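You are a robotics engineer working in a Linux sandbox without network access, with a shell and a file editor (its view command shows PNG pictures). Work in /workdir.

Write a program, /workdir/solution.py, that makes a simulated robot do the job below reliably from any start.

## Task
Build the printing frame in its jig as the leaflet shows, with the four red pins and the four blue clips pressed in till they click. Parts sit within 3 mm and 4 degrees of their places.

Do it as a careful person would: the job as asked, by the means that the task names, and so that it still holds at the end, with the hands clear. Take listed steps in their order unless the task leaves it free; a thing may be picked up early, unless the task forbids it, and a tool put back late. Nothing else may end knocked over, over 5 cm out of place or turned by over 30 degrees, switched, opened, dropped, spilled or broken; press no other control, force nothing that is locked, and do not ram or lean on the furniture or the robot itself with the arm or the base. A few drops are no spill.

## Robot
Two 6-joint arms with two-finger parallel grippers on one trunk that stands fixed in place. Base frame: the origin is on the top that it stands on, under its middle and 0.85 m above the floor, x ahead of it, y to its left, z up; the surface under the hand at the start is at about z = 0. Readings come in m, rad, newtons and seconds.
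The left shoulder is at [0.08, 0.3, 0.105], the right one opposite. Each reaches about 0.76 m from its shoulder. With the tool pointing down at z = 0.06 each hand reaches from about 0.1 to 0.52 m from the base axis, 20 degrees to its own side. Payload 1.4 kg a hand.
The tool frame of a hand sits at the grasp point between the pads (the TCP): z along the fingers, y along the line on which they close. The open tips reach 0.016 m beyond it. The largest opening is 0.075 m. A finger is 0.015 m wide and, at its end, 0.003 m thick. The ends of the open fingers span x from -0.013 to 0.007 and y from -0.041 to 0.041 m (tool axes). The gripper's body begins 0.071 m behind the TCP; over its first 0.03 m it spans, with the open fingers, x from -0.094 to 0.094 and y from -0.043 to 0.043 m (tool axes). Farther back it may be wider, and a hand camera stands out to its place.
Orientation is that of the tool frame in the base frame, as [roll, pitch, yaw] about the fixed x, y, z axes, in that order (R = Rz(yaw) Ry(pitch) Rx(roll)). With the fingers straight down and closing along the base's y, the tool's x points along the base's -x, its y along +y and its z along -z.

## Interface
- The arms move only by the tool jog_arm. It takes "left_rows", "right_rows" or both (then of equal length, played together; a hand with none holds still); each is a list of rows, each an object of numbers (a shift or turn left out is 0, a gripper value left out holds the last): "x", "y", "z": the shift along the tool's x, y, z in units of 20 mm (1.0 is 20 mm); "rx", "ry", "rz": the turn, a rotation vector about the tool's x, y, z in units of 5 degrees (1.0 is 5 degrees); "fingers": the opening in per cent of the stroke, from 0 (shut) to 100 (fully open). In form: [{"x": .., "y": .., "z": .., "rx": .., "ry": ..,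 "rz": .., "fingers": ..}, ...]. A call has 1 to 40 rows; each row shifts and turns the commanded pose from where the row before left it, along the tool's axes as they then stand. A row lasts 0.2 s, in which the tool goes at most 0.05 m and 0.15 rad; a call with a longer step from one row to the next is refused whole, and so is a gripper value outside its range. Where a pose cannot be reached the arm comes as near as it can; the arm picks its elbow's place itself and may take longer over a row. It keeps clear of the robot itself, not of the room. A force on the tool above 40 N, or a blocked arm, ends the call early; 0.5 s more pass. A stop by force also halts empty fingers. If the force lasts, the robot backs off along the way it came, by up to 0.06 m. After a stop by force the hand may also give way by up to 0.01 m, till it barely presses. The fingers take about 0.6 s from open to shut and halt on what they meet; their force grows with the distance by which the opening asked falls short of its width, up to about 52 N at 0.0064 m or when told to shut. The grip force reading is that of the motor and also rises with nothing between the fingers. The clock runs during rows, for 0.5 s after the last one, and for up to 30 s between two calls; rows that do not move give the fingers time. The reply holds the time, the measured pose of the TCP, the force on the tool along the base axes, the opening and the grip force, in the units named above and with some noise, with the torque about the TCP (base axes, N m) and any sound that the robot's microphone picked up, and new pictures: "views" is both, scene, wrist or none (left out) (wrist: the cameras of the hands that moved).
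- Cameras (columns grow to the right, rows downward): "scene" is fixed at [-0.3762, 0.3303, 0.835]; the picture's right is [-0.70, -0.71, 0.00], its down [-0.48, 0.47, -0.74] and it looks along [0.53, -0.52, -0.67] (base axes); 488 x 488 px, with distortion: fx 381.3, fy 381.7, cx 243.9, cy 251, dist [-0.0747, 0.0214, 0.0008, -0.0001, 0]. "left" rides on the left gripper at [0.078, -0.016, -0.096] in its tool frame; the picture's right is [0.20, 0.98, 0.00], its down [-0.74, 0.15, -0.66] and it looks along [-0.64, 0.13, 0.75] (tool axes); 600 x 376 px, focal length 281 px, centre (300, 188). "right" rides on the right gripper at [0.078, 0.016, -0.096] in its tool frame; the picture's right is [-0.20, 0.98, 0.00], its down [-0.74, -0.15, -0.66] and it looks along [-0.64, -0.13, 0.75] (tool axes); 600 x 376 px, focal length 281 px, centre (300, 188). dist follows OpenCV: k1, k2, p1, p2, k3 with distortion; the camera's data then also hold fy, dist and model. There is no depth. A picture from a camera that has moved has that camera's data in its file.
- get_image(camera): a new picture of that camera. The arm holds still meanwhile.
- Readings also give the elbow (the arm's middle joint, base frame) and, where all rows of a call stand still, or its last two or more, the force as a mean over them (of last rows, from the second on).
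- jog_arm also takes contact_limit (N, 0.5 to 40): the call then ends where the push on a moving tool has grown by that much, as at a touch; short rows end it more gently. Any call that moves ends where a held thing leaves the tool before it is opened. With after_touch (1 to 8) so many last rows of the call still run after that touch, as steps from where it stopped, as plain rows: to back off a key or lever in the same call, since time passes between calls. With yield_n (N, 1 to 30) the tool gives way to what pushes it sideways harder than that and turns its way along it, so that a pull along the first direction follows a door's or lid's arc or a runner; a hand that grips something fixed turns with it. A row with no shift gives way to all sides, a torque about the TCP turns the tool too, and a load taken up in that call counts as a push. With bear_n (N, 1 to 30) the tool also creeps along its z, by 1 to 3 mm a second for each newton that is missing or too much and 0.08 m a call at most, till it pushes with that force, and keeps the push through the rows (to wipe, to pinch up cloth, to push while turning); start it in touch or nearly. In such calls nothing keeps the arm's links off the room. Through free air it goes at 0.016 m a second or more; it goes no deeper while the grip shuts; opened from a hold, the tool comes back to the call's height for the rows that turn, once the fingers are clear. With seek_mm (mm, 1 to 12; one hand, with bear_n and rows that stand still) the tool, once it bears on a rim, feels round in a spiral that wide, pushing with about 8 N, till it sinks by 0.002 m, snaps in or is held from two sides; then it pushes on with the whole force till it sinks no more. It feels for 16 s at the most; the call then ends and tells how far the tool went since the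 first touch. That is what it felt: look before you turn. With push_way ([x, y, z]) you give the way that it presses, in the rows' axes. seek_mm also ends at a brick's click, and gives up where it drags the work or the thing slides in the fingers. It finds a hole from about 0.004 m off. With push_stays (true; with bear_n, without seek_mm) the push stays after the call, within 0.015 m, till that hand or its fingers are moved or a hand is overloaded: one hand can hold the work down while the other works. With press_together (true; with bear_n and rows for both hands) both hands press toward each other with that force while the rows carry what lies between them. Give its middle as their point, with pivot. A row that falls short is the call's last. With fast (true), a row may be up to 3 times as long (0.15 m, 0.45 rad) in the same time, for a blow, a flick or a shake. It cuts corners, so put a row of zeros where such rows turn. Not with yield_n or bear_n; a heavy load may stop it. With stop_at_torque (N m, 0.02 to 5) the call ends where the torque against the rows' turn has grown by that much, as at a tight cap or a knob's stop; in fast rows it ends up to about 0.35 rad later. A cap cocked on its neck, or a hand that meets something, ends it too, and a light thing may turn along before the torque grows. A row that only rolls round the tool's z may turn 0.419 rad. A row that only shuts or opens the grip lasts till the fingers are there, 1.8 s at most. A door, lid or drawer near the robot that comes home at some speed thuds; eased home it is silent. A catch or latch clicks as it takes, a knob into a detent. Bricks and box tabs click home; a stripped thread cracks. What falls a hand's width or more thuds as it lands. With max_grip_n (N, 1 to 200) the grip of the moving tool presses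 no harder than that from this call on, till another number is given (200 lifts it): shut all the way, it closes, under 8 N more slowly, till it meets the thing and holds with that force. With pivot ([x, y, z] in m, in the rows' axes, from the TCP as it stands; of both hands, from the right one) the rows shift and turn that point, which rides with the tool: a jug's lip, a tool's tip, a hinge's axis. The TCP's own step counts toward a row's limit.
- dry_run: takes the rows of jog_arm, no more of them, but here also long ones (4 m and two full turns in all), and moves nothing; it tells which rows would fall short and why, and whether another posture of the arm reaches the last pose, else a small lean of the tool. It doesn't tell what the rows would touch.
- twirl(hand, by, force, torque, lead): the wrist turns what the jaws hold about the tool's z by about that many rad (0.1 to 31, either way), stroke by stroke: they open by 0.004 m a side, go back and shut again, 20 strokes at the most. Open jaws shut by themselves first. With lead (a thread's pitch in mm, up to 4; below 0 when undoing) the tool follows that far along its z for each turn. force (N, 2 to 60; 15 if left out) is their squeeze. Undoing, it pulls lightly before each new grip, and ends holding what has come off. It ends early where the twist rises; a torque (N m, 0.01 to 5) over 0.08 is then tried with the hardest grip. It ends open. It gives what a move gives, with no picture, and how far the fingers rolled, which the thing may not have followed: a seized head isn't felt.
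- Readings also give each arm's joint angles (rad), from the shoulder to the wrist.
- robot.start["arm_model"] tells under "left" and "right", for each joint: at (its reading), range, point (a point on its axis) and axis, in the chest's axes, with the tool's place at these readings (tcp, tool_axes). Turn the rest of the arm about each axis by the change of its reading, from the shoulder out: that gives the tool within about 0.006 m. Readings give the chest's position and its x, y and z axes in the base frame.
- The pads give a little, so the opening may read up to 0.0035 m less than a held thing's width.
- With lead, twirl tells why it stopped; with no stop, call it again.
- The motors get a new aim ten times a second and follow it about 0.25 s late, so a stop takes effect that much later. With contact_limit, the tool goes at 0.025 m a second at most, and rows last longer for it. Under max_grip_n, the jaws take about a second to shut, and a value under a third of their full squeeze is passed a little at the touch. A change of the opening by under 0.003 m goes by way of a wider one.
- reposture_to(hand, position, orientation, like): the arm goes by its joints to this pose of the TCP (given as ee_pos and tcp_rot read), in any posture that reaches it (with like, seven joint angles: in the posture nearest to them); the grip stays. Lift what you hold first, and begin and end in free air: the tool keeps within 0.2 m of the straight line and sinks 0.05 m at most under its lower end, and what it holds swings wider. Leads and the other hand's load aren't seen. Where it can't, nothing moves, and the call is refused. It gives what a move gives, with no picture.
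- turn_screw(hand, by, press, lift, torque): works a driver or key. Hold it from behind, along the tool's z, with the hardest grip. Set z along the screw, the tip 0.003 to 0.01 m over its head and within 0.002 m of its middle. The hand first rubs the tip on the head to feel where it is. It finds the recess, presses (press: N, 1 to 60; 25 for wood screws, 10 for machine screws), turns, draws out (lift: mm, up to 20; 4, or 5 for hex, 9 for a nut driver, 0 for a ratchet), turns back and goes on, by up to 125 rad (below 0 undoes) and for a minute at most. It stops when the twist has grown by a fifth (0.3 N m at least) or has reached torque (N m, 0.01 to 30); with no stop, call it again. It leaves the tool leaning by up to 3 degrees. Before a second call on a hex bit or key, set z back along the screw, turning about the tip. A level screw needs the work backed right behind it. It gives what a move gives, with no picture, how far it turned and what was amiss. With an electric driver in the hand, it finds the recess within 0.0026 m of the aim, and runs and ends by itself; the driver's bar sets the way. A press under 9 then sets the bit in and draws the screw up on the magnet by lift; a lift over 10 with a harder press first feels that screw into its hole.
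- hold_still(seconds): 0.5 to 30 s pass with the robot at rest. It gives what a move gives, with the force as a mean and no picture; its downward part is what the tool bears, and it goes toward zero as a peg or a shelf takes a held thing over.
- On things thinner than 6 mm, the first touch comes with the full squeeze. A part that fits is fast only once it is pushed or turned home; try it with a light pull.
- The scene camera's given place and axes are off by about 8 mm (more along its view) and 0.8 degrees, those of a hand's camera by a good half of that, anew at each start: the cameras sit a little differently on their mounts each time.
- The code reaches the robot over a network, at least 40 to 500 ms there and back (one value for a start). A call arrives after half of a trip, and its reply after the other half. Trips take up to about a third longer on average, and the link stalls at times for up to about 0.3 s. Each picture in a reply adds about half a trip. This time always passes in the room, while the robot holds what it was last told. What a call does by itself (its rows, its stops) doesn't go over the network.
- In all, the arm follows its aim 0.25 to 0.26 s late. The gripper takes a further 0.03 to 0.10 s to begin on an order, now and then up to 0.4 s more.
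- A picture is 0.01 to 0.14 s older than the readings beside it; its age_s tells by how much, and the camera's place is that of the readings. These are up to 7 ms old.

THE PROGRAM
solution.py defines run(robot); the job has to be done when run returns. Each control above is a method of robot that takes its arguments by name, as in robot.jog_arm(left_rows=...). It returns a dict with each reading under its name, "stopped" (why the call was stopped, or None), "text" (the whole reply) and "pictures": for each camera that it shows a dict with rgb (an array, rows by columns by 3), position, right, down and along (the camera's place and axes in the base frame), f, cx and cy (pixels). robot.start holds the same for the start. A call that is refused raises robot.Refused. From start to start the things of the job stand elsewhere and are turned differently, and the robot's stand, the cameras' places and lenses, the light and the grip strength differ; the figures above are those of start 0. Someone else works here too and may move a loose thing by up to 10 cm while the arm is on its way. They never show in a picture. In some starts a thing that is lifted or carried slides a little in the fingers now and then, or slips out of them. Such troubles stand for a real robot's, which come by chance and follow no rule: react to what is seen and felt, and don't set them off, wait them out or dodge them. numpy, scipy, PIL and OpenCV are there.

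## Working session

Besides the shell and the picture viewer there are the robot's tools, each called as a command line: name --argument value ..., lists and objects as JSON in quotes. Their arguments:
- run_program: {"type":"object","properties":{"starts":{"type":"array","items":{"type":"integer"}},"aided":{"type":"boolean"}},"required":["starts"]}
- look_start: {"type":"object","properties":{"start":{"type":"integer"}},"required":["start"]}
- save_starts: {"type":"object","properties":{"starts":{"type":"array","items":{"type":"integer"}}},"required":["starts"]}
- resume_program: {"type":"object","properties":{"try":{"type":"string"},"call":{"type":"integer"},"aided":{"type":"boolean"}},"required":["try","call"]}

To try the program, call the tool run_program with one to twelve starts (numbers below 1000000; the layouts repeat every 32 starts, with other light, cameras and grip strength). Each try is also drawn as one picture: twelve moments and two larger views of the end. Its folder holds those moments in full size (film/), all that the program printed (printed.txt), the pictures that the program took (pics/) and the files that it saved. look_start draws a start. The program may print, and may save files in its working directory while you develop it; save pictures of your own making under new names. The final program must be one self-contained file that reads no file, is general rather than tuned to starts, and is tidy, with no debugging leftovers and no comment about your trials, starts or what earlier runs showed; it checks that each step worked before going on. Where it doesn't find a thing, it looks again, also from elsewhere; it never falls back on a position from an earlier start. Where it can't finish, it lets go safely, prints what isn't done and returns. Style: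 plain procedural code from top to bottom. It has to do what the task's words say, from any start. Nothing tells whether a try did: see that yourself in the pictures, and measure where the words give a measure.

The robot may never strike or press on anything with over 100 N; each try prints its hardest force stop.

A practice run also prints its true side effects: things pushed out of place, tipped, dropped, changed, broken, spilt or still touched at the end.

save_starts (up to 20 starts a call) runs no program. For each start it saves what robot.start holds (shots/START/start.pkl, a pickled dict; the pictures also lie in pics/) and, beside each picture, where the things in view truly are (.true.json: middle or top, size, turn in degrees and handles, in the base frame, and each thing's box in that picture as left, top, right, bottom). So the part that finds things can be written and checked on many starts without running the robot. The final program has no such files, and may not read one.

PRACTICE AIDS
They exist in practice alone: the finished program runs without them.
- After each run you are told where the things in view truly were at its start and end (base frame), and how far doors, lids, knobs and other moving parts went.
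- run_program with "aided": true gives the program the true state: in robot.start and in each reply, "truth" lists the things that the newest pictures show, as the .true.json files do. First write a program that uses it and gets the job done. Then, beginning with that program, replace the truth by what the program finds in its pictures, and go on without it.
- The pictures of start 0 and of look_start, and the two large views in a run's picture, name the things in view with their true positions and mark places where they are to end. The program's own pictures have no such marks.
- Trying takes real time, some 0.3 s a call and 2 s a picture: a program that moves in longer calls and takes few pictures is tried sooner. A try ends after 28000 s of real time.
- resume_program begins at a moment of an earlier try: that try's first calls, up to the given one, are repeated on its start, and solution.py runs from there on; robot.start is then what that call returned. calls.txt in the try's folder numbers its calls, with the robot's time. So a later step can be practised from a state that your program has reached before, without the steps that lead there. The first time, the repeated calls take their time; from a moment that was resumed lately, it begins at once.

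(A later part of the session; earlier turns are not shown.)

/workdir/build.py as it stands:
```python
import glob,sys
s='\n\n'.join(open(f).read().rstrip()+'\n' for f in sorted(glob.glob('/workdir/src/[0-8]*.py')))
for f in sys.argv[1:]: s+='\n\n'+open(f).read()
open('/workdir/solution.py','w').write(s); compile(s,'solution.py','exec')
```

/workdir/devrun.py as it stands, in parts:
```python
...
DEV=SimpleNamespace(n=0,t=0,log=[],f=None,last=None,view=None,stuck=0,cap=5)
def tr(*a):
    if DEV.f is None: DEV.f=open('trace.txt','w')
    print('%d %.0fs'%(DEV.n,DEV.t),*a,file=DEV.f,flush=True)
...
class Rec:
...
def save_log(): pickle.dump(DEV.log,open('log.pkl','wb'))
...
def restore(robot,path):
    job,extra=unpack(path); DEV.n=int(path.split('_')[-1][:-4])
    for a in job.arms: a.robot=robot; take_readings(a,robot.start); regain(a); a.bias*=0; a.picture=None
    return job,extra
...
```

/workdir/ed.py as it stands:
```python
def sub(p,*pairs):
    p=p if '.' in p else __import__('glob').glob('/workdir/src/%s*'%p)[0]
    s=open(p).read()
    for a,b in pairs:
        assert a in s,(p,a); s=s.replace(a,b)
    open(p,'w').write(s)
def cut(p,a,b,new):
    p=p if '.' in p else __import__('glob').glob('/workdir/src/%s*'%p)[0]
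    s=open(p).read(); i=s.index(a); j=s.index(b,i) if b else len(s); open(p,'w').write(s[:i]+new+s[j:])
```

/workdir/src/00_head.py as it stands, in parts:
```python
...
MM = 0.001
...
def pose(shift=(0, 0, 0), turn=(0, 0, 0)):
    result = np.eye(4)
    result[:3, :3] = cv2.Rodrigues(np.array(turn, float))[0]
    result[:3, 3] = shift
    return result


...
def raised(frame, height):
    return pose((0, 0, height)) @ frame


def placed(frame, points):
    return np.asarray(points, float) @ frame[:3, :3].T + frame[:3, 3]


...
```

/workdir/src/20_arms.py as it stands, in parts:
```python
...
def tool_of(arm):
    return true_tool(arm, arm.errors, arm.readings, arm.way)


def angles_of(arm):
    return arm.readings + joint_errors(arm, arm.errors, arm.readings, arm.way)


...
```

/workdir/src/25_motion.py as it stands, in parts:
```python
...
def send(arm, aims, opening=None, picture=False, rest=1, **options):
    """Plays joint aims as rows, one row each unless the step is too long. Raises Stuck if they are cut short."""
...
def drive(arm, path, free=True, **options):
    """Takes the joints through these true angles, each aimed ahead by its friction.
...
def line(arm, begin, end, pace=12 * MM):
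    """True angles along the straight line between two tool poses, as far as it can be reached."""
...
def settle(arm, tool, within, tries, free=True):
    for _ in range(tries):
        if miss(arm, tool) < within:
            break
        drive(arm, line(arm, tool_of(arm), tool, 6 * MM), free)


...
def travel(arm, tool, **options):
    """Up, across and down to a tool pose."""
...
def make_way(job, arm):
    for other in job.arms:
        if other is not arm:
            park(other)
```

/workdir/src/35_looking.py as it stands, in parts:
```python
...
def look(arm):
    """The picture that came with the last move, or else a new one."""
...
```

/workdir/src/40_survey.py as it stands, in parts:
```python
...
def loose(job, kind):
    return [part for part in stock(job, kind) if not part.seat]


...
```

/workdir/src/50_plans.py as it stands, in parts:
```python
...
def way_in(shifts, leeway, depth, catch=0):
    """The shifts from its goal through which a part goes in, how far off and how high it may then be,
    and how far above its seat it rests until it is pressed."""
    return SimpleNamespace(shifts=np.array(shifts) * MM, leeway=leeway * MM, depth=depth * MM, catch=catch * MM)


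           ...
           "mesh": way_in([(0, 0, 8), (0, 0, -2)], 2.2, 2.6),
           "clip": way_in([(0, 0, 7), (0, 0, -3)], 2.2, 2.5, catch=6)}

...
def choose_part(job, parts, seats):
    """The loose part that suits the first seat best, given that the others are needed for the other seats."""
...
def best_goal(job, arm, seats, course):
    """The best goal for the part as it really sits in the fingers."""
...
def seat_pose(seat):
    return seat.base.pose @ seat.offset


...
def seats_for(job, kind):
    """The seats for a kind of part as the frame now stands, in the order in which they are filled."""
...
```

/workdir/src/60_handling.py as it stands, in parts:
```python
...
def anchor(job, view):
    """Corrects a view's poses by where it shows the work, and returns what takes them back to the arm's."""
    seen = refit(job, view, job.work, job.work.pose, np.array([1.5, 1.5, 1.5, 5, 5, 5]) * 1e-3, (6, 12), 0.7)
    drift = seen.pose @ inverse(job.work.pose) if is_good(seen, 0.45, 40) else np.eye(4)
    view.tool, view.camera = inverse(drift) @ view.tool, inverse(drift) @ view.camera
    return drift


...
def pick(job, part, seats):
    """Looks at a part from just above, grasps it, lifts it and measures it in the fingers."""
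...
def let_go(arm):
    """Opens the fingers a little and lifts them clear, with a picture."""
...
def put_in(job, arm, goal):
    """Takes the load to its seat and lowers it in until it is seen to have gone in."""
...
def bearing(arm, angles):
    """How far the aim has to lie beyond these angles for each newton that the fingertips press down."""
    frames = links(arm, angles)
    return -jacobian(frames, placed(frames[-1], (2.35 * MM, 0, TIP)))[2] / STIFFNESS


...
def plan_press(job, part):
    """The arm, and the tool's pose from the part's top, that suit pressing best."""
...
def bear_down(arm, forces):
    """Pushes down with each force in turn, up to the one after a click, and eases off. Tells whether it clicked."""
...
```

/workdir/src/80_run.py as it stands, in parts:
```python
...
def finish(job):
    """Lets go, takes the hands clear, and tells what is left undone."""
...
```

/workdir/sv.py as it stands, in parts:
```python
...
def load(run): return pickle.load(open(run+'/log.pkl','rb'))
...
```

resume_program --try "020_start1" --call 447 --aided true

```text
start 1: the program ran to its end; ended at 1433 s after 187 calls; force stops 1, the hardest at 40 N; side effects: none; picture: runs/021_start1/film.png
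truly, at the start (base frame, m): long frame bar middle [0.197, -0.364, 0.024], turned -93.0 degrees; short frame bar middle [0.405, -0.269, 0.02], turned 177.0 degrees; long frame bar middle [0.248, -0.366, 0.024], turned 87.0 degrees; short frame bar middle [0.452, -0.327, 0.02], turned 4.0 degrees; yellow mesh panel middle [0.427, 0.245, 0.016], turned -90.0 degrees; red corner pin middle [0.215, 0.338, 0.017], turned -152.0 degrees; blue mesh clip middle [0.532, -0.498, 0.009], turned 11.0 degrees; red corner pin middle [0.225, 0.214, 0.017], turned -35.0 degrees; blue mesh clip middle [0.343, -0.451, 0.013], turned -8.0 degrees; red corner pin middle [0.18, 0.184, 0.017], turned -108.0 degrees; red corner pin middle [0.529, 0.213, 0.017], turned 54.0 degrees; blue mesh clip middle [0.624, -0.369, 0.005], turned -26.0 degrees; mesh panel board middle [0.387, 0.245, 0.016], turned -90.0 degrees; front panel of the first station middle [0.127, -0.682, 0.0], its own corners [[0.088, -0.524, 0.0], [0.084, -0.825, 0.0], [0.19, -0.849, 0.0], [0.202, -0.53, 0.0]], 100% lying open; middle panel of the first station middle [0.29, -0.697, 0.0], its own corners [[0.25, -0.541, 0.0], [0.247, -0.84, 0.0], [0.351, -0.86, 0.0], [0.364, -0.55, 0.0]], 100% lying open; back panel of the first station middle [0.446, -0.701, 0.0], its own corners [[0.406, -0.548, 0.0], [0.403, -0.844, 0.0], [0.508, -0.861, 0.0], [0.517, -0.557, 0.0]], 100% lying open
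truly, at the end (base frame, m): long frame bar middle [0.4, -0.051, 0.037], turned 89.0 degrees; short frame bar middle [0.318, 0.064, 0.039], turned 180.0 degrees; long frame bar middle [0.229, -0.05, 0.038], turned -91.0 degrees; short frame bar middle [0.312, -0.166, 0.029], turned 0.0 degrees; yellow mesh panel middle [0.315, -0.051, 0.049], turned -91.0 degrees; red corner pin middle [0.403, 0.064, 0.045], turned 147.0 degrees; blue mesh clip middle [0.532, -0.498, 0.009], turned 11.0 degrees; red corner pin middle [0.232, 0.064, 0.046], turned -59.0 degrees; blue mesh clip middle [0.231, -0.101, 0.049], turned 90.0 degrees; red corner pin middle [0.397, -0.166, 0.036], turned 132.0 degrees; blue mesh clip middle [0.396, -0.101, 0.048], turned -90.0 degrees; red corner pin middle [0.227, -0.165, 0.047], turned -27.0 degrees; blue mesh clip middle [0.624, -0.369, 0.005], turned -26.0 degrees; frame jig middle [0.312, -0.05, 0.013], turned -90.0 degrees; small squeegee middle [0.237, 0.57, 0.034], turned -90.0 degrees; frame bar board middle [0.336, -0.37, 0.004], turned -93.0 degrees
too many: the clip does not sit in its place
```

```bash
cd /workdir; cat > tt.py <<'E'
# python3 tt.py run word [from to] : truth changes of things whose name has the word
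import pickle,sys,glob
run=glob.glob('runs/*'+sys.argv[1])[0]; a,b=(int(x) for x in (sys.argv[3:5] or (0,9999)))
last={}
for e in pickle.load(open(run+'/log.pkl','rb')):
    if e[0]=='call' and e[4].get('truth') and a<=e[1]<=b:
        s=[(t['name'].split()[0][:5],*[round(x*1000) for x in t['centre']],'yaw',t.get('yaw'),'tilt',t.get('tilt'),'foot',round(t['foot_top_z'][0]*1000)) for t in e[4]['truth'] if any(w in t['name'] for w in sys.argv[2].split(',')) and 'board' not in t['name']]
        n=[x for x in s if x not in last]
        for x in n: last[x]=1
        if n: print(e[1],' ; '.join(' '.join(map(str,x)) for x in n))
E
grep -v " drive\|  jig\|found\|fit jig\|grip gap\|fit clip" runs/021_start1/trace.txt | cut -c1-120 | head -90; python3 tt.py 021_start1 clip,bar | head -70
```

```text
449 1106s plan clip 452 -432 8 tilt 5 right cost 3.1 g 80 tooltilt 8 open 38 2
452 1122s plan clip 452 -432 14 tilt 0 right cost 0.9 g 72 tooltilt 0 open 38 2
459 1133s goal 381 -102 46 seat
460 1141s   fit frame pic 460 q0.74/189 0.7 -0.9 -0.1 | -0.1 0.0 0.0
460 1141s   at 0.7 -1.4 18.7 | -1.3 -0.4 0.3
461 1142s   fit frame pic 461 q0.69/173 0.9 -0.8 0.0 | 0.0 0.1 -0.0
461 1142s   at 0.8 0.2 5.5 | 0.1 -0.3 -0.1
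463 1146s   fit frame pic 463 q0.78/166 0.7 -0.3 -0.7 | 0.0 0.0 -0.0
463 1146s   at -0.9 -0.1 -1.5 | 0.1 0.3 -0.1
463 1146s sits clip True -0.9 -0.1 -1.5 | 0.1 0.3 -0.1
464 1148s   push 380.8 -99.9 57.9 [2.2, 0.8, 13.6]
465 1149s   push 380.4 -99.6 56.1 [2.4, 0.6, 19.3]
466 1150s   push 380.4 -99.5 55.6 [0.9, -0.9, 21.4]
467 1152s   push 379.9 -99.9 54.6 [0.0, -0.6, 25.5]
468 1153s   push 378.8 -100.5 50.3 [0.1, -1.4, 26.4]
469 1155s   push 378.3 -100.2 49.0 [1.9, -0.2, 31.7]
470 1156s   push 378.2 -100.0 48.5 [0.0, -0.6, 32.2]
473 1161s   fit frame pic 473 q0.78/249 0.2 0.2 0.3 | 0.1 0.0 -0.1
473 1161s sits clip False 0.9 -0.3 -5.0 | 0.4 -1.6 179.8
473 1161s STUCK the clip does not sit in its place
473 1161s plan clip 382 -101 46 tilt 1 right cost 1.0 g 72 tooltilt 1 open 38 2
474 1163s plan clip 381 -102 46 tilt 1 right cost 1.0 g 72 tooltilt 1 open 38 2
478 1170s goal 381 -102 46 seat
479 1171s   fit frame pic 479 q0.80/210 0.3 -0.7 0.2 | -0.1 0.1 -0.2
479 1171s   at 0.6 -1.3 21.3 | 0.0 -0.3 0.3
480 1173s   fit frame pic 480 q0.78/167 0.6 -0.3 -0.7 | -0.1 0.1 -0.1
480 1173s   at 0.4 0.1 8.5 | 0.4 0.2 0.1
484 1179s   fit frame pic 484 q0.85/208 0.6 0.2 -0.3 | 0.1 0.0 -0.2
484 1179s   at 0.4 0.9 -2.8 | -0.2 0.1 0.4
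484 1179s sits clip False 0.4 0.9 -2.8 | -0.2 0.1 0.4
485 1181s   fit frame pic 485 q0.84/214 -0.2 0.6 0.9 | 0.1 0.1 -0.1
485 1181s   at -0.0 0.9 9.8 | 0.0 -0.5 0.4
488 1186s   fit frame pic 488 q0.82/192 -0.1 0.1 -0.6 | 0.1 0.1 -0.1
488 1186s   at 0.2 0.2 -1.5 | -0.1 0.2 0.0
488 1186s sits clip True 0.2 0.2 -1.5 | -0.1 0.2 0.0
489 1187s   push 380.5 -101.7 57.2 [-0.7, 1.0, 12.2]
490 1189s   push 380.0 -101.2 56.2 [0.0, 2.3, 17.7]
491 1190s   push 379.9 -101.1 55.5 [-1.5, 1.5, 20.8]
492 1192s   push 379.7 -100.9 54.7 [-1.2, 1.3, 24.3]
493 1193s   push 378.4 -101.6 51.6 [0.2, 1.5, 27.8]
494 1194s   push 378.0 -102.1 48.9 [-1.1, 1.4, 28.8]
495 1196s   push 377.7 -101.7 48.3 [-2.2, -0.2, 31.2]
498 1202s   fit frame pic 498 q0.80/257 -0.1 0.7 0.6 | 0.1 -0.1 -0.0
498 1202s sits clip False 0.6 -0.5 -5.0 | -0.8 2.1 -179.8
498 1202s STUCK the clip does not sit in its place
498 1202s plan clip 382 -101 46 tilt 1 right cost 1.0 g 72 tooltilt 1 open 38 2
499 1204s plan clip 381 -102 46 tilt 1 right cost 1.0 g 72 tooltilt 1 open 38 2
505 1214s goal 381 -102 46 seat
506 1215s   fit frame pic 506 q0.78/202 0.3 -0.6 -0.1 | 0.0 -0.1 -0.1
506 1215s   at -0.0 -0.8 22.1 | 0.2 -0.5 0.5
507 1217s   fit frame pic 507 q0.80/191 -0.1 -0.1 -0.7 | 0.1 -0.1 -0.1
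507 1217s   at -0.7 -0.2 9.5 | 0.3 -0.1 0.1
513 1225s   fit frame pic 513 q0.76/174 0.1 0.3 -0.7 | 0.1 -0.0 -0.1
513 1225s   at 0.2 1.2 -1.8 | -0.4 0.4 0.3
513 1225s sits clip True 0.2 1.2 -1.8 | -0.4 0.4 0.3
514 1227s   push 380.8 -100.9 58.2 [0.0, 0.6, 11.9]
515 1228s   push 380.8 -100.3 57.1 [0.7, 0.7, 16.3]
516 1230s   push 380.5 -100.2 55.8 [0.7, 0.5, 21.8]
517 1231s   push 379.5 -100.8 54.3 [-0.5, 0.5, 24.8]
518 1233s   push 379.0 -101.2 51.3 [0.5, 0.1, 27.4]
519 1234s   push 378.4 -101.2 49.4 [-0.3, -1.2, 29.7]
520 1235s STOPPED stopped in row 3 (right hand): the force on the tool passed its limit at 40 N (the readings are from a
520 1235s SOUND snap
521 1236s STUCK the right arm was stopped: stopped in row 3 (right hand): the force on the tool passed its limit at 40 N
525 1243s plan clip 384 -99 51 tilt 1 right cost 1.0 g 72 tooltilt 1 open 38 2
526 1245s plan clip 382 -101 45 tilt 0 right cost 0.9 g 72 tooltilt 0 open 38 2
530 1252s goal 381 -102 46 seat
531 1254s   fit frame pic 531 q0.11/31 2.7 -1.7 1.8 | 0.1 -0.1 -0.0
531 1254s   at 0.5 4.7 13.9 | 0.5 -0.8 0.0
532 1255s   fit frame pic 532 q0.67/216 -1.3 -1.3 6.4 | -0.7 0.6 -0.5
532 1255s   at -0.1 0.2 -5.4 | -1.1 0.3 0.1
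533 1257s   fit frame pic 533 q0.44/150 -1.3 -2.4 5.5 | -0.3 0.3 -0.1
533 1257s   at 2.6 -0.3 8.1 | 0.2 -1.2 -0.3
540 1267s   fit frame pic 540 q0.73/188 1.2 -0.3 1.6 | -0.7 0.1 -0.1
540 1267s   at -0.0 0.1 -5.0 | -0.5 0.3 0.2
540 1267s sits clip False -0.0 0.1 -5.0 | -0.5 0.3 0.2
541 1269s   fit frame pic 541 q0.17/53 -0.1 -0.8 0.4 | 0.0 0.3 -0.1
541 1269s   at -1.2 0.1 13.5 | 0.4 0.2 -0.2
542 1270s   fit frame pic 542 q0.39/140 3.4 -6.1 0.9 | -0.1 -0.0 -0.0
542 1270s   at -0.7 1.0 9.5 | 0.4 0.2 0.1
546 1276s   fit frame pic 546 q0.56/151 0.6 -1.4 1.9 | -0.7 0.2 -0.5
546 1276s   at 0.4 -0.6 -3.0 | -0.5 0.3 0.2
546 1276s sits clip False 0.4 -0.6 -3.0 | -0.5 0.3 0.2
547 1279s   fit frame pic 547 q0.17/66 -1.0 2.3 -0.9 | -0.1 0.1 0.1
547 1279s   at -0.7 2.0 16.9 | 0.4 0.4 0.0
548 1280s   fit frame pic 548 q0.36/101 1.8 -3.3 2.6 | -0.3 0.2 -0.0
548 1280s   at -0.3 0.3 6.6 | 0.1 0.1 0.1
549 1282s   fit frame pic 549 q0.65/171 0.3 -0.6 1.8 | -0.8 0.2 -0.1
549 1282s   at 0.3 -0.3 -3.8 | -0.7 0.3 0.1
549 1282s sits clip False 0.3 -0.3 -3.8 | -0.7 0.3 0.1
448 long 397 -50 32 yaw 90.0 tilt 0 foot 16 ; short 312 65 28 yaw 180.0 tilt 0 foot 16 ; long 226 -50 32 yaw -90.0 tilt 0 foot 16 ; short 312 -165 28 yaw 0.0 tilt 0 foot 16 ; blue 532 -498 9 yaw 11.0 tilt 7 foot 1 ; blue 464 -431 13 yaw 164.0 tilt 0 foot 8 ; blue 624 -369 5 yaw -26.0 tilt 0 foot 0
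459 blue 468 -431 50 yaw 164.0 tilt 1 foot 44
460 blue 392 -101 70 yaw -90.0 tilt 1 foot 65
461 blue 394 -101 57 yaw -90.0 tilt 0 foot 51
462 blue 394 -99 59 yaw -90.0 tilt 0 foot 54
463 blue 393 -100 50 yaw -90.0 tilt 0 foot 45
464 blue 393 -100 48 yaw -90.0 tilt 0 foot 43
465 blue 393 -100 47 yaw -90.0 tilt 1 foot 42
470 blue 393 -99 47 yaw -90.0 tilt 1 foot 42
471 blue 393 -100 48 yaw -90.0 tilt 1 foot 42
472 long 396 -50 32 yaw 90.0 tilt 0 foot 16 ; short 311 -165 28 yaw 0.0 tilt 0 foot 16 ; blue 393 -100 47 yaw -90.0 tilt 3 foot 41
473 blue 393 -100 48 yaw -90.0 tilt 3 foot 41
477 blue 393 -100 48 yaw -90.0 tilt 2 foot 42
478 blue 393 -99 80 yaw -90.0 tilt 2 foot 75
479 blue 392 -101 73 yaw -90.0 tilt 1 foot 67
480 blue 393 -101 60 yaw -90.0 tilt 1 foot 55
481 blue 392 -101 59 yaw -91.0 tilt 1 foot 54
482 blue 393 -101 59 yaw -91.0 tilt 1 foot 54
483 blue 394 -100 59 yaw -90.0 tilt 1 foot 54
484 long 396 -51 32 yaw 90.0 tilt 0 foot 16 ; blue 394 -101 49 yaw -90.0 tilt 1 foot 44
485 blue 394 -101 61 yaw -90.0 tilt 1 foot 56
486 blue 391 -100 58 yaw -90.0 tilt 1 foot 52
487 blue 392 -101 58 yaw -90.0 tilt 1 foot 53
488 blue 393 -101 50 yaw -90.0 tilt 1 foot 45
489 blue 393 -101 48 yaw -90.0 tilt 1 foot 42
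490 blue 393 -102 48 yaw -90.0 tilt 1 foot 42
491 blue 393 -102 47 yaw -90.0 tilt 1 foot 42
497 short 312 64 28 yaw 180.0 tilt 0 foot 16 ; blue 394 -101 48 yaw -90.0 tilt 3 foot 41
504 blue 393 -101 47 yaw -90.0 tilt 3 foot 41
505 blue 393 -100 79 yaw -90.0 tilt 3 foot 73
506 blue 392 -101 73 yaw -90.0 tilt 1 foot 68
507 blue 393 -100 61 yaw -90.0 tilt 1 foot 56
508 blue 392 -100 59 yaw -90.0 tilt 2 foot 54
509 blue 393 -99 58 yaw -90.0 tilt 2 foot 52
510 blue 392 -101 56 yaw -90.0 tilt 2 foot 50
511 blue 394 -100 58 yaw -90.0 tilt 2 foot 53
512 blue 393 -101 58 yaw -90.0 tilt 2 foot 52
513 blue 394 -101 50 yaw -90.0 tilt 1 foot 44
514 blue 394 -101 48 yaw -90.0 tilt 1 foot 42
515 blue 394 -102 47 yaw -90.0 tilt 1 foot 42
516 blue 394 -102 47 yaw -90.0 tilt 1 foot 41
517 blue 394 -101 47 yaw -90.0 tilt 1 foot 41
520 short 312 65 28 yaw -180.0 tilt 0 foot 16 ; blue 393 -101 45 yaw -90.0 tilt 1 foot 40
522 long 402 -51 56 yaw 90.0 tilt 2 foot 36 ; short 317 64 47 yaw -180.0 tilt 2 foot 34 ; long 231 -51 53 yaw -90.0 tilt 2 foot 34 ; short 317 -166 55 yaw 0.0 tilt 2 foot 41 ; blue 399 -101 71 yaw -90.0 tilt 2 foot 65
523 long 398 -49 39 yaw 90.0 tilt 0 foot 22 ; short 313 66 34 yaw -180.0 tilt 0 foot 22 ; long 228 -49 37 yaw -90.0 tilt 1 foot 20 ; short 313 -164 34 yaw 0.0 tilt 0 foot 21 ; blue 395 -99 52 yaw -90.0 tilt 0 foot 47
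524 long 397 -49 32 yaw 90.0 tilt 0 foot 16 ; long 227 -50 32 yaw -90.0 tilt 0 foot 16 ; short 313 -164 28 yaw 0.0 tilt 0 foot 16 ; blue 394 -99 45 yaw -90.0 tilt 0 foot 40
529 long 398 -49 32 yaw 90.0 tilt 0 foot 16 ; blue 395 -99 45 yaw -90.0 tilt 0 foot 40
530 long 402 -49 58 yaw 90.0 tilt 2 foot 39 ; short 317 65 48 yaw -179.0 tilt 3 foot 31 ; long 232 -50 49 yaw -90.0 tilt 3 foot 31 ; short 318 -165 54 yaw 0.0 tilt 3 foot 37 ; blue 399 -99 73 yaw -90.0 tilt 2 foot 67
531 long 401 -52 50 yaw 90.0 tilt 2 foot 32 ; short 316 63 41 yaw -180.0 tilt 2 foot 25 ; long 230 -52 42 yaw -90.0 tilt 2 foot 25 ; short 316 -166 46 yaw 0.0 tilt 2 foot 30 ; blue 398 -102 65 yaw -90.0 tilt 1 foot 59
532 long 397 -53 40 yaw 89.0 tilt 1 foot 22 ; short 313 63 33 yaw 180.0 tilt 1 foot 18 ; long 227 -51 37 yaw -90.0 tilt 2 foot 18 ; short 311 -167 36 yaw -1.0 tilt 1 foot 22 ; blue 393 -102 54 yaw -90.0 tilt 1 foot 48
533 long 397 -53 44 yaw 89.0 tilt 2 foot 25 ; short 313 63 34 yaw 180.0 tilt 3 foot 18 ; long 226 -51 37 yaw -90.0 tilt 2 foot 18 ; short 311 -167 41 yaw -1.0 tilt 2 foot 25 ; blue 393 -103 59 yaw -90.0 tilt 2 foot 53
534 long 398 -51 44 yaw 90.0 tilt 1 foot 25 ; short 313 64 34 yaw 180.0 tilt 2 foot 18 ; long 227 -51 36 yaw -90.0 tilt 2 foot 18 ; short 312 -166 39 yaw 0.0 tilt 2 foot 23 ; blue 394 -101 58 yaw -90.0 tilt 1 foot 52
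535 short 313 64 34 yaw 180.0 tilt 3 foot 18 ; short 313 -166 39 yaw 0.0 tilt 2 foot 23
536 long 398 -51 44 yaw 90.0 tilt 1 foot 26 ; short 313 64 35 yaw -180.0 tilt 2 foot 19 ; long 227 -51 36 yaw -90.0 tilt 2 foot 19
537 long 397 -51 43 yaw 90.0 tilt 1 foot 25 ; short 311 64 35 yaw -180.0 tilt 2 foot 19 ; long 226 -51 36 yaw -90.0 tilt 2 foot 19 ; short 312 -166 38 yaw 0.0 tilt 2 foot 23 ; blue 393 -101 57 yaw -90.0 tilt 1 foot 51
538 short 312 64 35 yaw 180.0 tilt 2 foot 19 ; long 226 -50 36 yaw -90.0 tilt 2 foot 19 ; short 311 -166 38 yaw -1.0 tilt 2 foot 23
539 long 398 -51 43 yaw 90.0 tilt 1 foot 26 ; short 313 65 35 yaw 180.0 tilt 2 foot 19 ; long 227 -50 35 yaw -90.0 tilt 2 foot 19 ; short 312 -165 38 yaw 0.0 tilt 2 foot 22 ; blue 394 -101 57 yaw -90.0 tilt 1 foot 51
540 long 396 -50 36 yaw 90.0 tilt 1 foot 20 ; short 312 65 30 yaw -180.0 tilt 1 foot 16 ; long 226 -50 32 yaw -90.0 tilt 1 foot 16 ; short 311 -165 30 yaw 0.0 tilt 1 foot 16 ; blue 393 -100 49 yaw -90.0 tilt 1 foot 44
541 long 397 -49 51 yaw 90.0 tilt 1 foot 35 ; short 313 66 44 yaw 180.0 tilt 3 foot 27 ; long 227 -48 42 yaw -90.0 tilt 3 foot 23 ; short 312 -163 44 yaw 0.0 tilt 2 foot 28 ; blue 394 -99 64 yaw -90.0 tilt 1 foot 59
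542 long 398 -50 48 yaw 90.0 tilt 1 foot 32 ; short 313 65 40 yaw -180.0 tilt 3 foot 24 ; long 227 -50 39 yaw -90.0 tilt 3 foot 21 ; short 313 -165 41 yaw 0.0 tilt 2 foot 26 ; blue 394 -100 61 yaw -90.0 tilt 1 foot 56
543 long 397 -50 48 yaw 90.0 tilt 1 foot 31 ; short 313 64 40 yaw -180.0 tilt 3 foot 23 ; long 227 -51 39 yaw -90.0 tilt 3 foot 20 ; short 313 -165 41 yaw 0.0 tilt 2 foot 25
544 long 397 -51 46 yaw 90.0 tilt 1 foot 29 ; short 313 64 38 yaw -180.0 tilt 3 foot 21 ; long 227 -51 37 yaw -90.0 tilt 3 foot 19 ; short 312 -165 39 yaw 0.0 tilt 2 foot 24 ; blue 394 -101 59 yaw -90.0 tilt 1 foot 54
545 long 227 -50 37 yaw -90.0 tilt 3 foot 19
546 long 396 -51 39 yaw 90.0 tilt 1 foot 22 ; short 312 64 32 yaw 180.0 tilt 2 foot 16 ; long 226 -51 33 yaw -90.0 tilt 2 foot 16 ; short 311 -166 33 yaw 0.0 tilt 2 foot 18 ; blue 393 -101 52 yaw -90.0 tilt 1 foot 47
547 long 399 -49 55 yaw 90.0 tilt 1 foot 38 ; short 314 66 47 yaw -180.0 tilt 3 foot 30 ; long 229 -49 45 yaw -90.0 tilt 3 foot 26 ; short 314 -164 47 yaw 0.0 tilt 2 foot 31 ; blue 396 -99 68 yaw -90.0 tilt 1 foot 62
548 long 397 -51 45 yaw 90.0 tilt 1 foot 29 ; short 312 64 38 yaw -180.0 tilt 3 foot 21 ; long 227 -51 36 yaw -90.0 tilt 3 foot 17 ; short 312 -165 38 yaw 0.0 tilt 2 foot 23 ; blue 394 -101 58 yaw -90.0 tilt 1 foot 53
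549 long 396 -51 38 yaw 90.0 tilt 1 foot 22 ; short 312 64 31 yaw -180.0 tilt 2 foot 16 ; long 226 -51 32 yaw -90.0 tilt 2 foot 16 ; short 311 -166 32 yaw 0.0 tilt 2 foot 17 ; blue 393 -101 51 yaw -90.0 tilt 1 foot 46
550 long 398 -51 52 yaw 90.0 tilt 1 foot 34 ; short 314 64 43 yaw 180.0 tilt 3 foot 25 ; long 228 -51 41 yaw -90.0 tilt 3 foot 24 ; short 313 -166 46 yaw 0.0 tilt 2 foot 30 ; blue 395 -101 65 yaw -90.0 tilt 1 foot 60
551 long 397 -52 46 yaw 90.0 tilt 1 foot 29 ; short 313 64 37 yaw 180.0 tilt 3 foot 21 ; long 226 -51 37 yaw -90.0 tilt 3 foot 19 ; short 312 -166 41 yaw 0.0 tilt 2 foot 25 ; blue 393 -102 60 yaw -90.0 tilt 1 foot 54
552 long 401 -50 53 yaw 89.0 tilt 1 foot 37 ; short 318 66 45 yaw 180.0 tilt 3 foot 27 ; long 231 -48 43 yaw -91.0 tilt 3 foot 24 ; short 316 -164 47 yaw -1.0 tilt 2 foot 31 ; blue 398 -100 67 yaw -90.0 tilt 1 foot 61
```

```bash
cd /workdir; cat > x6.py <<'E'
def tipress(job,part,dx):
    arm, press_pose = plan_press(job, part)
    make_way(job, arm)
    top=pose(placed(part.pose,(dx,0,.01)))
    travel(arm, raised(top @ press_pose, 16 * MM), opening=0, picture=True)
    drift = anchor(job, look(arm)); tool = drift @ top @ press_pose
    settle(arm, raised(tool, 6 * MM), 1.2 * MM, 4)
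    drive(arm, line(arm, tool_of(arm), raised(tool, -3 * MM), 3 * MM), free=False)
    touching, per_newton, clicked = arm.aim, bearing(arm, angles_of(arm)), False
    tr('dx',dx)
    try:
        for force in (6,12,16,19,22,24,26,28,30,32,34,36,38,40):
            tr('F',force); send(arm, list(np.linspace(arm.aim, touching + force * per_newton, 3)[1:]), rest=2)
            if 'snap' in str(arm.reply.get('heard')): clicked=True; break
        send(arm, list(np.linspace(arm.aim, touching + 3 * per_newton, 5)[1:]))
    except Stuck: pass
    drive(arm, line(arm, tool_of(arm), raised(tool, 25 * MM), 6 * MM), free=False)
    return clicked
def run(robot):
    robot=Rec(robot); DEV.cap=9
    try:
        job,_=restore(robot,'/workdir/runs/020_start1/ck_447.pkl')
        seats=seats_for(job,'clip')
        for k,dxs in enumerate(([0],[.018,-.018,0],[0],[.008,0])):
            part=choose_part(job,loose(job,'clip'),seats[k:]); course=pick(job,part,seats[k:]); arm=course.arm
            goal=best_goal(job,arm,seats[k:],course); put_in(job,arm,goal); bear_down(arm,(6,)); let_go(arm)
            part.seat=goal.seat; part.pose=raised(seat_pose(goal.seat),.002)
            for dx in dxs:
                if tipress(job,part,dx): break
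            part.home=True
        finish(job)
    finally: save_log()
E
python3 - <<'E'
from ed import *
sub('50',('''way_in([(0, 0, 7), (0, 0, -3)], 2.2, 2.5, catch=6)''','''way_in([(0, 0, 11), (0, 0, -2)], 2.2, 4.5, catch=2)'''))
E
python3 build.py devrun.py x6.py
```

```text
(no output)
```

resume_program --try "020_start1" --call 447 --aided true

```text
start 1: the program crashed; ended at 1317 s after 105 calls; force stops 0; side effects: fr clip0 is still touched; picture: runs/022_start1/film.png
truly, at the start (base frame, m): long frame bar middle [0.197, -0.364, 0.024], turned -93.0 degrees; short frame bar middle [0.405, -0.269, 0.02], turned 177.0 degrees; long frame bar middle [0.248, -0.366, 0.024], turned 87.0 degrees; short frame bar middle [0.452, -0.327, 0.02], turned 4.0 degrees; yellow mesh panel middle [0.427, 0.245, 0.016], turned -90.0 degrees; red corner pin middle [0.215, 0.338, 0.017], turned -152.0 degrees; blue mesh clip middle [0.532, -0.498, 0.009], turned 11.0 degrees; red corner pin middle [0.225, 0.214, 0.017], turned -35.0 degrees; blue mesh clip middle [0.343, -0.451, 0.013], turned -8.0 degrees; red corner pin middle [0.18, 0.184, 0.017], turned -108.0 degrees; red corner pin middle [0.529, 0.213, 0.017], turned 54.0 degrees; blue mesh clip middle [0.624, -0.369, 0.005], turned -26.0 degrees; mesh panel board middle [0.387, 0.245, 0.016], turned -90.0 degrees; front panel of the first station middle [0.127, -0.682, 0.0], its own corners [[0.088, -0.524, 0.0], [0.084, -0.825, 0.0], [0.19, -0.849, 0.0], [0.202, -0.53, 0.0]], 100% lying open; middle panel of the first station middle [0.29, -0.697, 0.0], its own corners [[0.25, -0.541, 0.0], [0.247, -0.84, 0.0], [0.351, -0.86, 0.0], [0.364, -0.55, 0.0]], 100% lying open; back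 panel of the first station middle [0.446, -0.701, 0.0], its own corners [[0.406, -0.548, 0.0], [0.403, -0.844, 0.0], [0.508, -0.861, 0.0], [0.517, -0.557, 0.0]], 100% lying open
truly, at the end (base frame, m): long frame bar middle [0.398, -0.05, 0.032], turned 90.0 degrees; short frame bar middle [0.312, 0.065, 0.028], turned -180.0 degrees; long frame bar middle [0.227, -0.05, 0.032], turned -90.0 degrees; short frame bar middle [0.313, -0.165, 0.028], turned 0.0 degrees; yellow mesh panel middle [0.316, -0.05, 0.051], turned -90.0 degrees; red corner pin middle [0.398, 0.065, 0.035], turned 148.0 degrees; blue mesh clip middle [0.395, -0.001, 0.062], turned 89.0 degrees; red corner pin middle [0.227, 0.065, 0.035], turned -58.0 degrees; blue mesh clip middle [0.23, -0.1, 0.046], turned 90.0 degrees; red corner pin middle [0.398, -0.165, 0.035], turned 134.0 degrees; blue mesh clip middle [0.395, -0.1, 0.046], turned -92.0 degrees; red corner pin middle [0.228, -0.163, 0.046], turned -26.0 degrees; blue mesh clip middle [0.624, -0.369, 0.005], turned -26.0 degrees; frame jig middle [0.312, -0.05, 0.013], turned -90.0 degrees; small squeegee middle [0.237, 0.57, 0.034], turned -90.0 degrees; printing frame leaflet middle [0.652, 0.06, 0.133], turned -90.0 degrees
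Traceback (most recent call last):
  File "solution.py", line 1811, in run
    goal=best_goal(job,arm,seats[k:],course); put_in(job,arm,goal); bear_down(arm,(6,)); let_go(arm)
                                              ~~~~~~^^^^^^^^^^^^^^
  File "solution.py", line 1519, in put_in
    raise Stuck(f"the {kind} does not go into its place")
<run_path>.Stuck: the clip does not go into its place
```

```bash
cd /workdir; grep -v " drive\|  jig\|found\|fit jig\|grip gap\|fit clip\|fit frame" runs/022_start1/trace.txt | cut -c1-120 | tr '\n' '~' | sed 's/~[0-9]* [0-9]*s   push/ push/g' | tr '~' '\n'; python3 tt.py 022_start1 clip,yellow | head -70
```

```text
449 1106s plan clip 452 -432 8 tilt 5 right cost 3.1 g 80 tooltilt 8 open 38 2
452 1122s plan clip 453 -432 13 tilt 0 right cost 0.9 g 72 tooltilt 0 open 38 2
457 1131s goal 381 -102 42 seat
458 1138s   at 0.0 -0.4 21.4 | -3.3 1.0 1.0
459 1140s   at -0.3 -0.3 9.9 | 0.1 1.0 -0.3
462 1145s   at 0.3 0.3 0.4 | -0.2 -0.6 -0.0
462 1145s sits clip True 0.3 0.3 0.4 | -0.2 -0.6 -0.0 push 381.1 -99.3 58.8 [0.9, 0.4, 9.9]
466 1153s press right tilt 12
469 1159s dx 0
469 1159s F 6 push 383.9 -98.5 68.1 [2.3, 1.9, 5.2]
470 1161s F 12 push 383.5 -98.5 66.9 [1.6, 1.7, 13.7]
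471 1162s F 16 push 383.2 -98.4 65.7 [0.6, 1.0, 14.1]
472 1164s F 19 push 383.1 -98.5 65.2 [0.9, 2.0, 16.9]
473 1165s F 22 push 382.8 -98.5 64.7 [0.4, 1.0, 19.7]
474 1166s F 24 push 382.1 -98.9 63.3 [1.1, 0.9, 22.2]
475 1168s F 26 push 381.8 -99.1 62.9 [0.2, 1.0, 22.3]
476 1169s F 28 push 381.2 -99.2 62.3 [-0.2, 0.7, 23.9]
477 1171s F 30 push 381.0 -99.6 61.5 [-0.8, 0.2, 24.9]
478 1172s F 32 push 380.6 -99.6 59.8 [0.1, 0.2, 27.0]
479 1174s F 34 push 380.4 -99.6 57.8 [0.0, 0.6, 27.0]
480 1175s F 36 push 380.3 -99.6 57.4 [-0.3, 1.3, 29.1]
481 1176s F 38 push 380.2 -99.6 56.9 [0.8, 0.9, 31.4]
482 1178s F 40 push 380.1 -99.5 56.7 [1.7, 1.6, 33.9]
485 1183s plan clip 330 -452 11 tilt 1 right cost 0.8 g 72 tooltilt 1 open 38 2
486 1190s plan clip 330 -453 13 tilt 1 right cost 0.5 g 72 tooltilt 1 open 38 2
490 1197s goal 218 -101 42 seat
492 1208s   at -1.9 -0.3 23.6 | -0.8 0.6 0.3
493 1210s   at 1.0 1.5 11.4 | 0.7 0.0 -0.2
495 1214s   at 0.6 -0.6 0.7 | -0.2 -0.0 0.4
495 1214s sits clip True 0.6 -0.6 0.7 | -0.2 -0.0 0.4 push 216.4 -98.4 59.2 [0.1, 1.2, 8.5]
499 1220s press right tilt 12
502 1226s dx 0.018
502 1226s F 6 push 218.0 -115.3 68.0 [0.2, -0.5, 12.4]
503 1228s F 12 push 217.8 -115.5 66.8 [0.6, 0.4, 17.8]
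504 1229s F 16 push 217.6 -115.3 66.2 [-0.1, -0.7, 20.2]
505 1230s F 19
506 1232s SOUND snap push 217.3 -115.8 64.2 [-0.2, -1.1, 21.3]
508 1236s SOUND pop
508 1236s plan clip 518 -500 10 tilt 7 right cost 4.3 g 24 tooltilt 21 open 38 2
509 1244s plan clip 518 -500 12 tilt 7 right cost 4.3 g 24 tooltilt 21 open 38 2
513 1251s goal 382 -2 42 seat
514 1260s   at 1.9 0.9 24.2 | -0.9 -0.3 0.1
515 1261s   at 1.4 1.2 11.1 | -0.0 -0.2 0.3
522 1271s   at 1.2 -1.8 7.3 | -0.2 -0.6 -0.5
522 1271s sits clip False 1.2 -1.8 7.3 | -0.2 -0.6 -0.5
523 1273s   at 0.5 -1.4 15.1 | -0.5 -0.1 -0.8
529 1282s   at 1.3 -1.5 7.5 | 0.1 -0.6 -0.2
529 1282s sits clip False 1.3 -1.5 7.5 | 0.1 -0.6 -0.2
530 1284s   at 1.2 -0.6 14.9 | -0.1 -0.5 -0.1
537 1294s   at 1.4 -0.9 7.4 | 0.1 -0.4 -0.4
537 1294s sits clip False 1.4 -0.9 7.4 | 0.1 -0.4 -0.4
538 1296s   at -0.6 1.4 14.1 | 0.3 0.4 -0.5
544 1304s   at 0.8 -1.2 7.6 | -0.0 -0.5 0.2
544 1304s sits clip False 0.8 -1.2 7.6 | -0.0 -0.5 0.2
545 1306s   at -1.6 -1.0 15.1 | -0.2 0.3 -0.1
551 1315s   at 2.0 -1.3 7.3 | 0.1 -0.6 -0.5
551 1315s sits clip False 2.0 -1.3 7.3 | 0.1 -0.6 -0.5
552 1317s STUCK the clip does not go into its place
448 yello 312 -52 46 yaw -90.0 tilt 1 foot 36 ; blue 532 -498 9 yaw 11.0 tilt 7 foot 1 ; blue 464 -431 13 yaw 164.0 tilt 0 foot 8 ; blue 624 -369 5 yaw -26.0 tilt 0 foot 0
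456 blue 464 -430 13 yaw 164.0 tilt 0 foot 8
457 blue 466 -431 48 yaw 164.0 tilt 0 foot 43
458 blue 393 -100 68 yaw -89.0 tilt 3 foot 62
459 blue 393 -100 57 yaw -90.0 tilt 1 foot 52
460 blue 394 -100 60 yaw -90.0 tilt 1 foot 55
462 blue 394 -101 48 yaw -90.0 tilt 1 foot 43
463 yello 312 -53 46 yaw -90.0 tilt 1 foot 36 ; blue 394 -101 48 yaw -90.0 tilt 1 foot 42
465 blue 394 -101 48 yaw -90.0 tilt 3 foot 41
469 blue 394 -101 47 yaw -90.0 tilt 3 foot 41
470 blue 394 -100 47 yaw -90.0 tilt 7 foot 40
471 yello 312 -52 47 yaw -90.0 tilt 1 foot 36
472 yello 313 -52 52 yaw -90.0 tilt 6 foot 36 ; blue 394 -100 46 yaw -90.0 tilt 6 foot 40
474 yello 313 -52 53 yaw -90.0 tilt 6 foot 36
481 yello 313 -52 53 yaw -90.0 tilt 7 foot 36
482 yello 313 -52 54 yaw -90.0 tilt 7 foot 36
485 blue 394 -100 48 yaw -90.0 tilt 3 foot 41
486 blue 343 -451 13 yaw -8.0 tilt 0 foot 8
490 blue 343 -450 44 yaw -8.0 tilt 0 foot 39
491 blue 244 -110 72 yaw 85.0 tilt 1 foot 67
492 blue 229 -99 71 yaw 90.0 tilt 0 foot 66
493 blue 231 -101 59 yaw 90.0 tilt 1 foot 54
494 blue 229 -100 58 yaw 90.0 tilt 0 foot 53
495 blue 229 -100 48 yaw 90.0 tilt 0 foot 43
496 blue 394 -100 48 yaw -90.0 tilt 3 foot 42
498 yello 313 -51 45 yaw -90.0 tilt 1 foot 36 ; blue 229 -100 47 yaw 90.0 tilt 3 foot 41
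499 yello 313 -51 46 yaw -90.0 tilt 1 foot 36 ; blue 395 -100 48 yaw -90.0 tilt 3 foot 41
502 blue 395 -100 48 yaw -90.0 tilt 3 foot 42
503 blue 229 -100 47 yaw 90.0 tilt 8 foot 40
504 yello 312 -51 56 yaw -90.0 tilt 9 foot 36 ; blue 230 -100 46 yaw 90.0 tilt 6 foot 40 ; blue 394 -100 46 yaw -90.0 tilt 0 foot 41
505 yello 310 -51 62 yaw -90.0 tilt 14 foot 36 ; blue 230 -100 46 yaw 90.0 tilt 5 foot 40
506 yello 298 -51 84 yaw -89.0 tilt 34 foot 36 ; blue 230 -100 45 yaw 90.0 tilt 1 foot 40
507 yello 299 -51 83 yaw -89.0 tilt 33 foot 36 ; blue 230 -100 45 yaw 90.0 tilt 0 foot 40
508 yello 315 -51 52 yaw -90.0 tilt 5 foot 36 ; blue 230 -100 47 yaw 91.0 tilt 2 foot 41 ; blue 395 -100 47 yaw -90.0 tilt 1 foot 41
512 blue 531 -497 9 yaw 12.0 tilt 7 foot 1
513 blue 531 -498 46 yaw 12.0 tilt 7 foot 37
514 blue 393 0 71 yaw 90.0 tilt 0 foot 66
515 blue 393 0 59 yaw 90.0 tilt 1 foot 54 ; blue 395 -100 47 yaw -90.0 tilt 2 foot 41
517 blue 393 0 59 yaw 90.0 tilt 1 foot 53 ; blue 395 -100 47 yaw -90.0 tilt 3 foot 41
518 blue 393 -1 59 yaw 90.0 tilt 1 foot 53 ; blue 395 -100 47 yaw -91.0 tilt 2 foot 41
519 blue 394 -1 59 yaw 90.0 tilt 1 foot 54 ; blue 395 -101 47 yaw -91.0 tilt 2 foot 41
522 yello 316 -50 54 yaw -90.0 tilt 5 foot 37 ; blue 396 -1 55 yaw 89.0 tilt 0 foot 50 ; blue 395 -100 47 yaw -91.0 tilt 4 foot 40
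523 yello 316 -51 52 yaw -90.0 tilt 5 foot 35 ; blue 395 -1 63 yaw 89.0 tilt 0 foot 57 ; blue 395 -100 47 yaw -91.0 tilt 1 foot 41
524 blue 396 -3 59 yaw 90.0 tilt 1 foot 54
525 blue 395 -3 59 yaw 90.0 tilt 1 foot 53
526 blue 395 -3 60 yaw 90.0 tilt 1 foot 54
528 blue 395 -2 60 yaw 90.0 tilt 1 foot 54
529 yello 316 -50 54 yaw -90.0 tilt 4 foot 38 ; blue 395 -1 55 yaw 90.0 tilt 1 foot 50 ; blue 395 -100 47 yaw -92.0 tilt 4 foot 40
530 yello 316 -50 51 yaw -90.0 tilt 7 foot 35 ; blue 395 -1 62 yaw 90.0 tilt 1 foot 57 ; blue 395 -100 46 yaw -92.0 tilt 0 foot 41
531 yello 316 -50 51 yaw -90.0 tilt 6 foot 35 ; blue 396 -2 60 yaw 90.0 tilt 0 foot 55
533 blue 395 -1 60 yaw 90.0 tilt 0 foot 55
534 yello 316 -50 52 yaw -90.0 tilt 5 foot 35 ; blue 395 -1 59 yaw 90.0 tilt 0 foot 54 ; blue 395 -100 47 yaw -92.0 tilt 2 foot 41
536 yello 316 -49 53 yaw -90.0 tilt 5 foot 36 ; blue 394 -1 58 yaw 90.0 tilt 1 foot 53 ; blue 395 -100 47 yaw -92.0 tilt 3 foot 41
537 yello 316 -49 54 yaw -90.0 tilt 4 foot 38 ; blue 395 0 55 yaw 89.0 tilt 1 foot 50
538 blue 393 -2 62 yaw 89.0 tilt 1 foot 56
539 yello 316 -49 52 yaw -90.0 tilt 5 foot 36 ; blue 392 -2 58 yaw 90.0 tilt 1 foot 53
540 yello 316 -49 52 yaw -90.0 tilt 5 foot 35 ; blue 394 0 60 yaw 90.0 tilt 1 foot 54 ; blue 395 -100 47 yaw -92.0 tilt 1 foot 41
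541 blue 394 -1 60 yaw 90.0 tilt 1 foot 55
542 blue 395 -1 60 yaw 90.0 tilt 1 foot 55
544 blue 395 -1 55 yaw 90.0 tilt 0 foot 50
545 yello 316 -51 51 yaw -90.0 tilt 7 foot 35 ; blue 395 -3 63 yaw 90.0 tilt 1 foot 57 ; blue 395 -101 46 yaw -92.0 tilt 0 foot 41
546 yello 316 -51 51 yaw -90.0 tilt 6 foot 35 ; blue 394 -3 61 yaw 90.0 tilt 1 foot 55
547 blue 394 -3 60 yaw 90.0 tilt 1 foot 55
548 yello 316 -51 52 yaw -90.0 tilt 6 foot 35 ; blue 395 -100 46 yaw -92.0 tilt 1 foot 41
549 blue 394 -2 60 yaw 90.0 tilt 1 foot 55
551 yello 317 -49 54 yaw -90.0 tilt 4 foot 38 ; blue 395 0 55 yaw 89.0 tilt 0 foot 50
552 blue 395 -1 62 yaw 89.0 tilt 1 foot 57
```

```bash
cd /workdir; export OMP_NUM_THREADS=1; python3 sv.py -1.5 020_start1 419,428,445,447 2>&1 | tail -3; cat t14.py | head -50
```

```text
# bundle: offsets of edge groups of a shape, from views in which its roll/pitch are known
from sv import *
import collections
kind=sys.argv[1]; sh=SHAPES[kind]; terms=[]; gid={}
def group(p,across):
    x,y,z=np.round(p/MM,1)
    if kind=='long bar' and z>31: return ('peg',)
    if 'bar' in kind and abs(abs(x)-(115 if kind=='long bar' else 85))<5 and abs(y)<5: return ('hole',z)
    return ('end',abs(x),z) if across else ('side',y,z)
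for run in sys.argv[2:]:
    L=load(run); last={}
    for e in L:
        if e[0]=='fit' and e[3]['kind']==kind and e[3]['q']>.5: last[e[1]]=e[3]
    seen=0
    for n,f in last.items():
        v=view_of(run,L,n,f); held=v.gap<.035 and v.gap>.02; P=f['pose']; c=placed(P,sh.middle)
        if held:
            seen+=1
            if seen%5!=1: continue
            y=v.tool[:3,1]*np.sign(v.tool[:3,1]@P[:3,1]); x=P[:3,0]-y*(y@P[:3,0]); x/=length(x); G=np.eye(4); G[:3,:3]=np.c_[x,y,np.cross(x,y)]; d=np.r_[2e-3,1e-3,2e-3,.002,.05,.01]
        else:
            if abs(np.arcsin(P[2,0]))>.02 or tilt_of(P)>.08: continue
            G=flat_pose(0,0,0,yaw_of(P)); d=np.r_[2e-3,2e-3,1.5e-3,.003,.003,.02]
        G[:3,3]=c-G[:3,:3]@sh.middle
        s=fit(sh,[v],G,d,3,oth(f)); E=visible_edges(v,sh,s.pose,oth(f)); m,t,sl,nn=edge_terms(v,s.pose,E,np.zeros(2),2.5)
        gs=[group(p,a) for p,a in zip(E[0],E[3])]
        for g in gs: gid.setdefault(g,len(gid))
        terms.append((m,t,sl,E[0],gs,d,between(s.pose,G)))
        print(run[5:],n,'held' if held else 'lies','side %+.0f'%(placed(inverse(s.pose),v.camera[:3,3])[1]/MM),'q %.2f -> %.2f'%(f['q'],s.quality),'roll was %.1f'%(between(G,P)[3]/DEG))
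N=len(terms)*7+len(gid)*4; x=np.zeros(N); cnt=collections.Counter()
for sc in (2,1,.6,.5,.5):
    H=np.zeros((N,N)); b=np.zeros(N); o=len(terms)*7
    for k,(m,t,sl,P,gs,d,back) in enumerate(terms):
        A=np.zeros((len(m),N)); A[:,7*k:7*k+7]=sl
        for i,g in enumerate(gs):
            j=o+4*gid[g]; A[i,j:j+3]=sl[i,:3]*(np.sign(P[i,0]),1,1)
            if len(g)<3:
                cx=np.array([min((-115,115,-85,85,-68,-32,32,68),key=lambda c:abs(c-P[i,0]/MM)),PEGS[0][1] if g[0]=='peg' else 0])*MM; r=P[i,:2]-cx; A[i,j+3]=sl[i,:2]@r/length(r)
            if sc==2: cnt[g]+=t[i]
        w=t/(1+((m-A@x)/sc)**2)**2/.5**2; H+=A.T@(A*w[:,None]); b+=A.T@(w*m)
        H[range(7*k,7*k+7),range(7*k,7*k+7)]+=1/np.r_[d,.3]**2; b[7*k:7*k+6]+=back/d**2
    for g,j in gid.items():
        fixed=g[0]=='side' and abs(g[1])==15 and g[2] in(0,24)
        H[range(o+4*j,o+4*j+4),range(o+4*j,o+4*j+4)]+=1/(.05e-3 if fixed else 1e-3)**2
    x=np.linalg.solve(H,b)
sd=np.sqrt(np.diag(np.linalg.inv(H)))
for g,j in sorted(gid.items()):
    if cnt[g]>15: print(*g,int(cnt[g]),(x[o+4*j:o+4*j+4]/MM).round(2),(sd[o+4*j:o+4*j+4]/MM).round(1))
```

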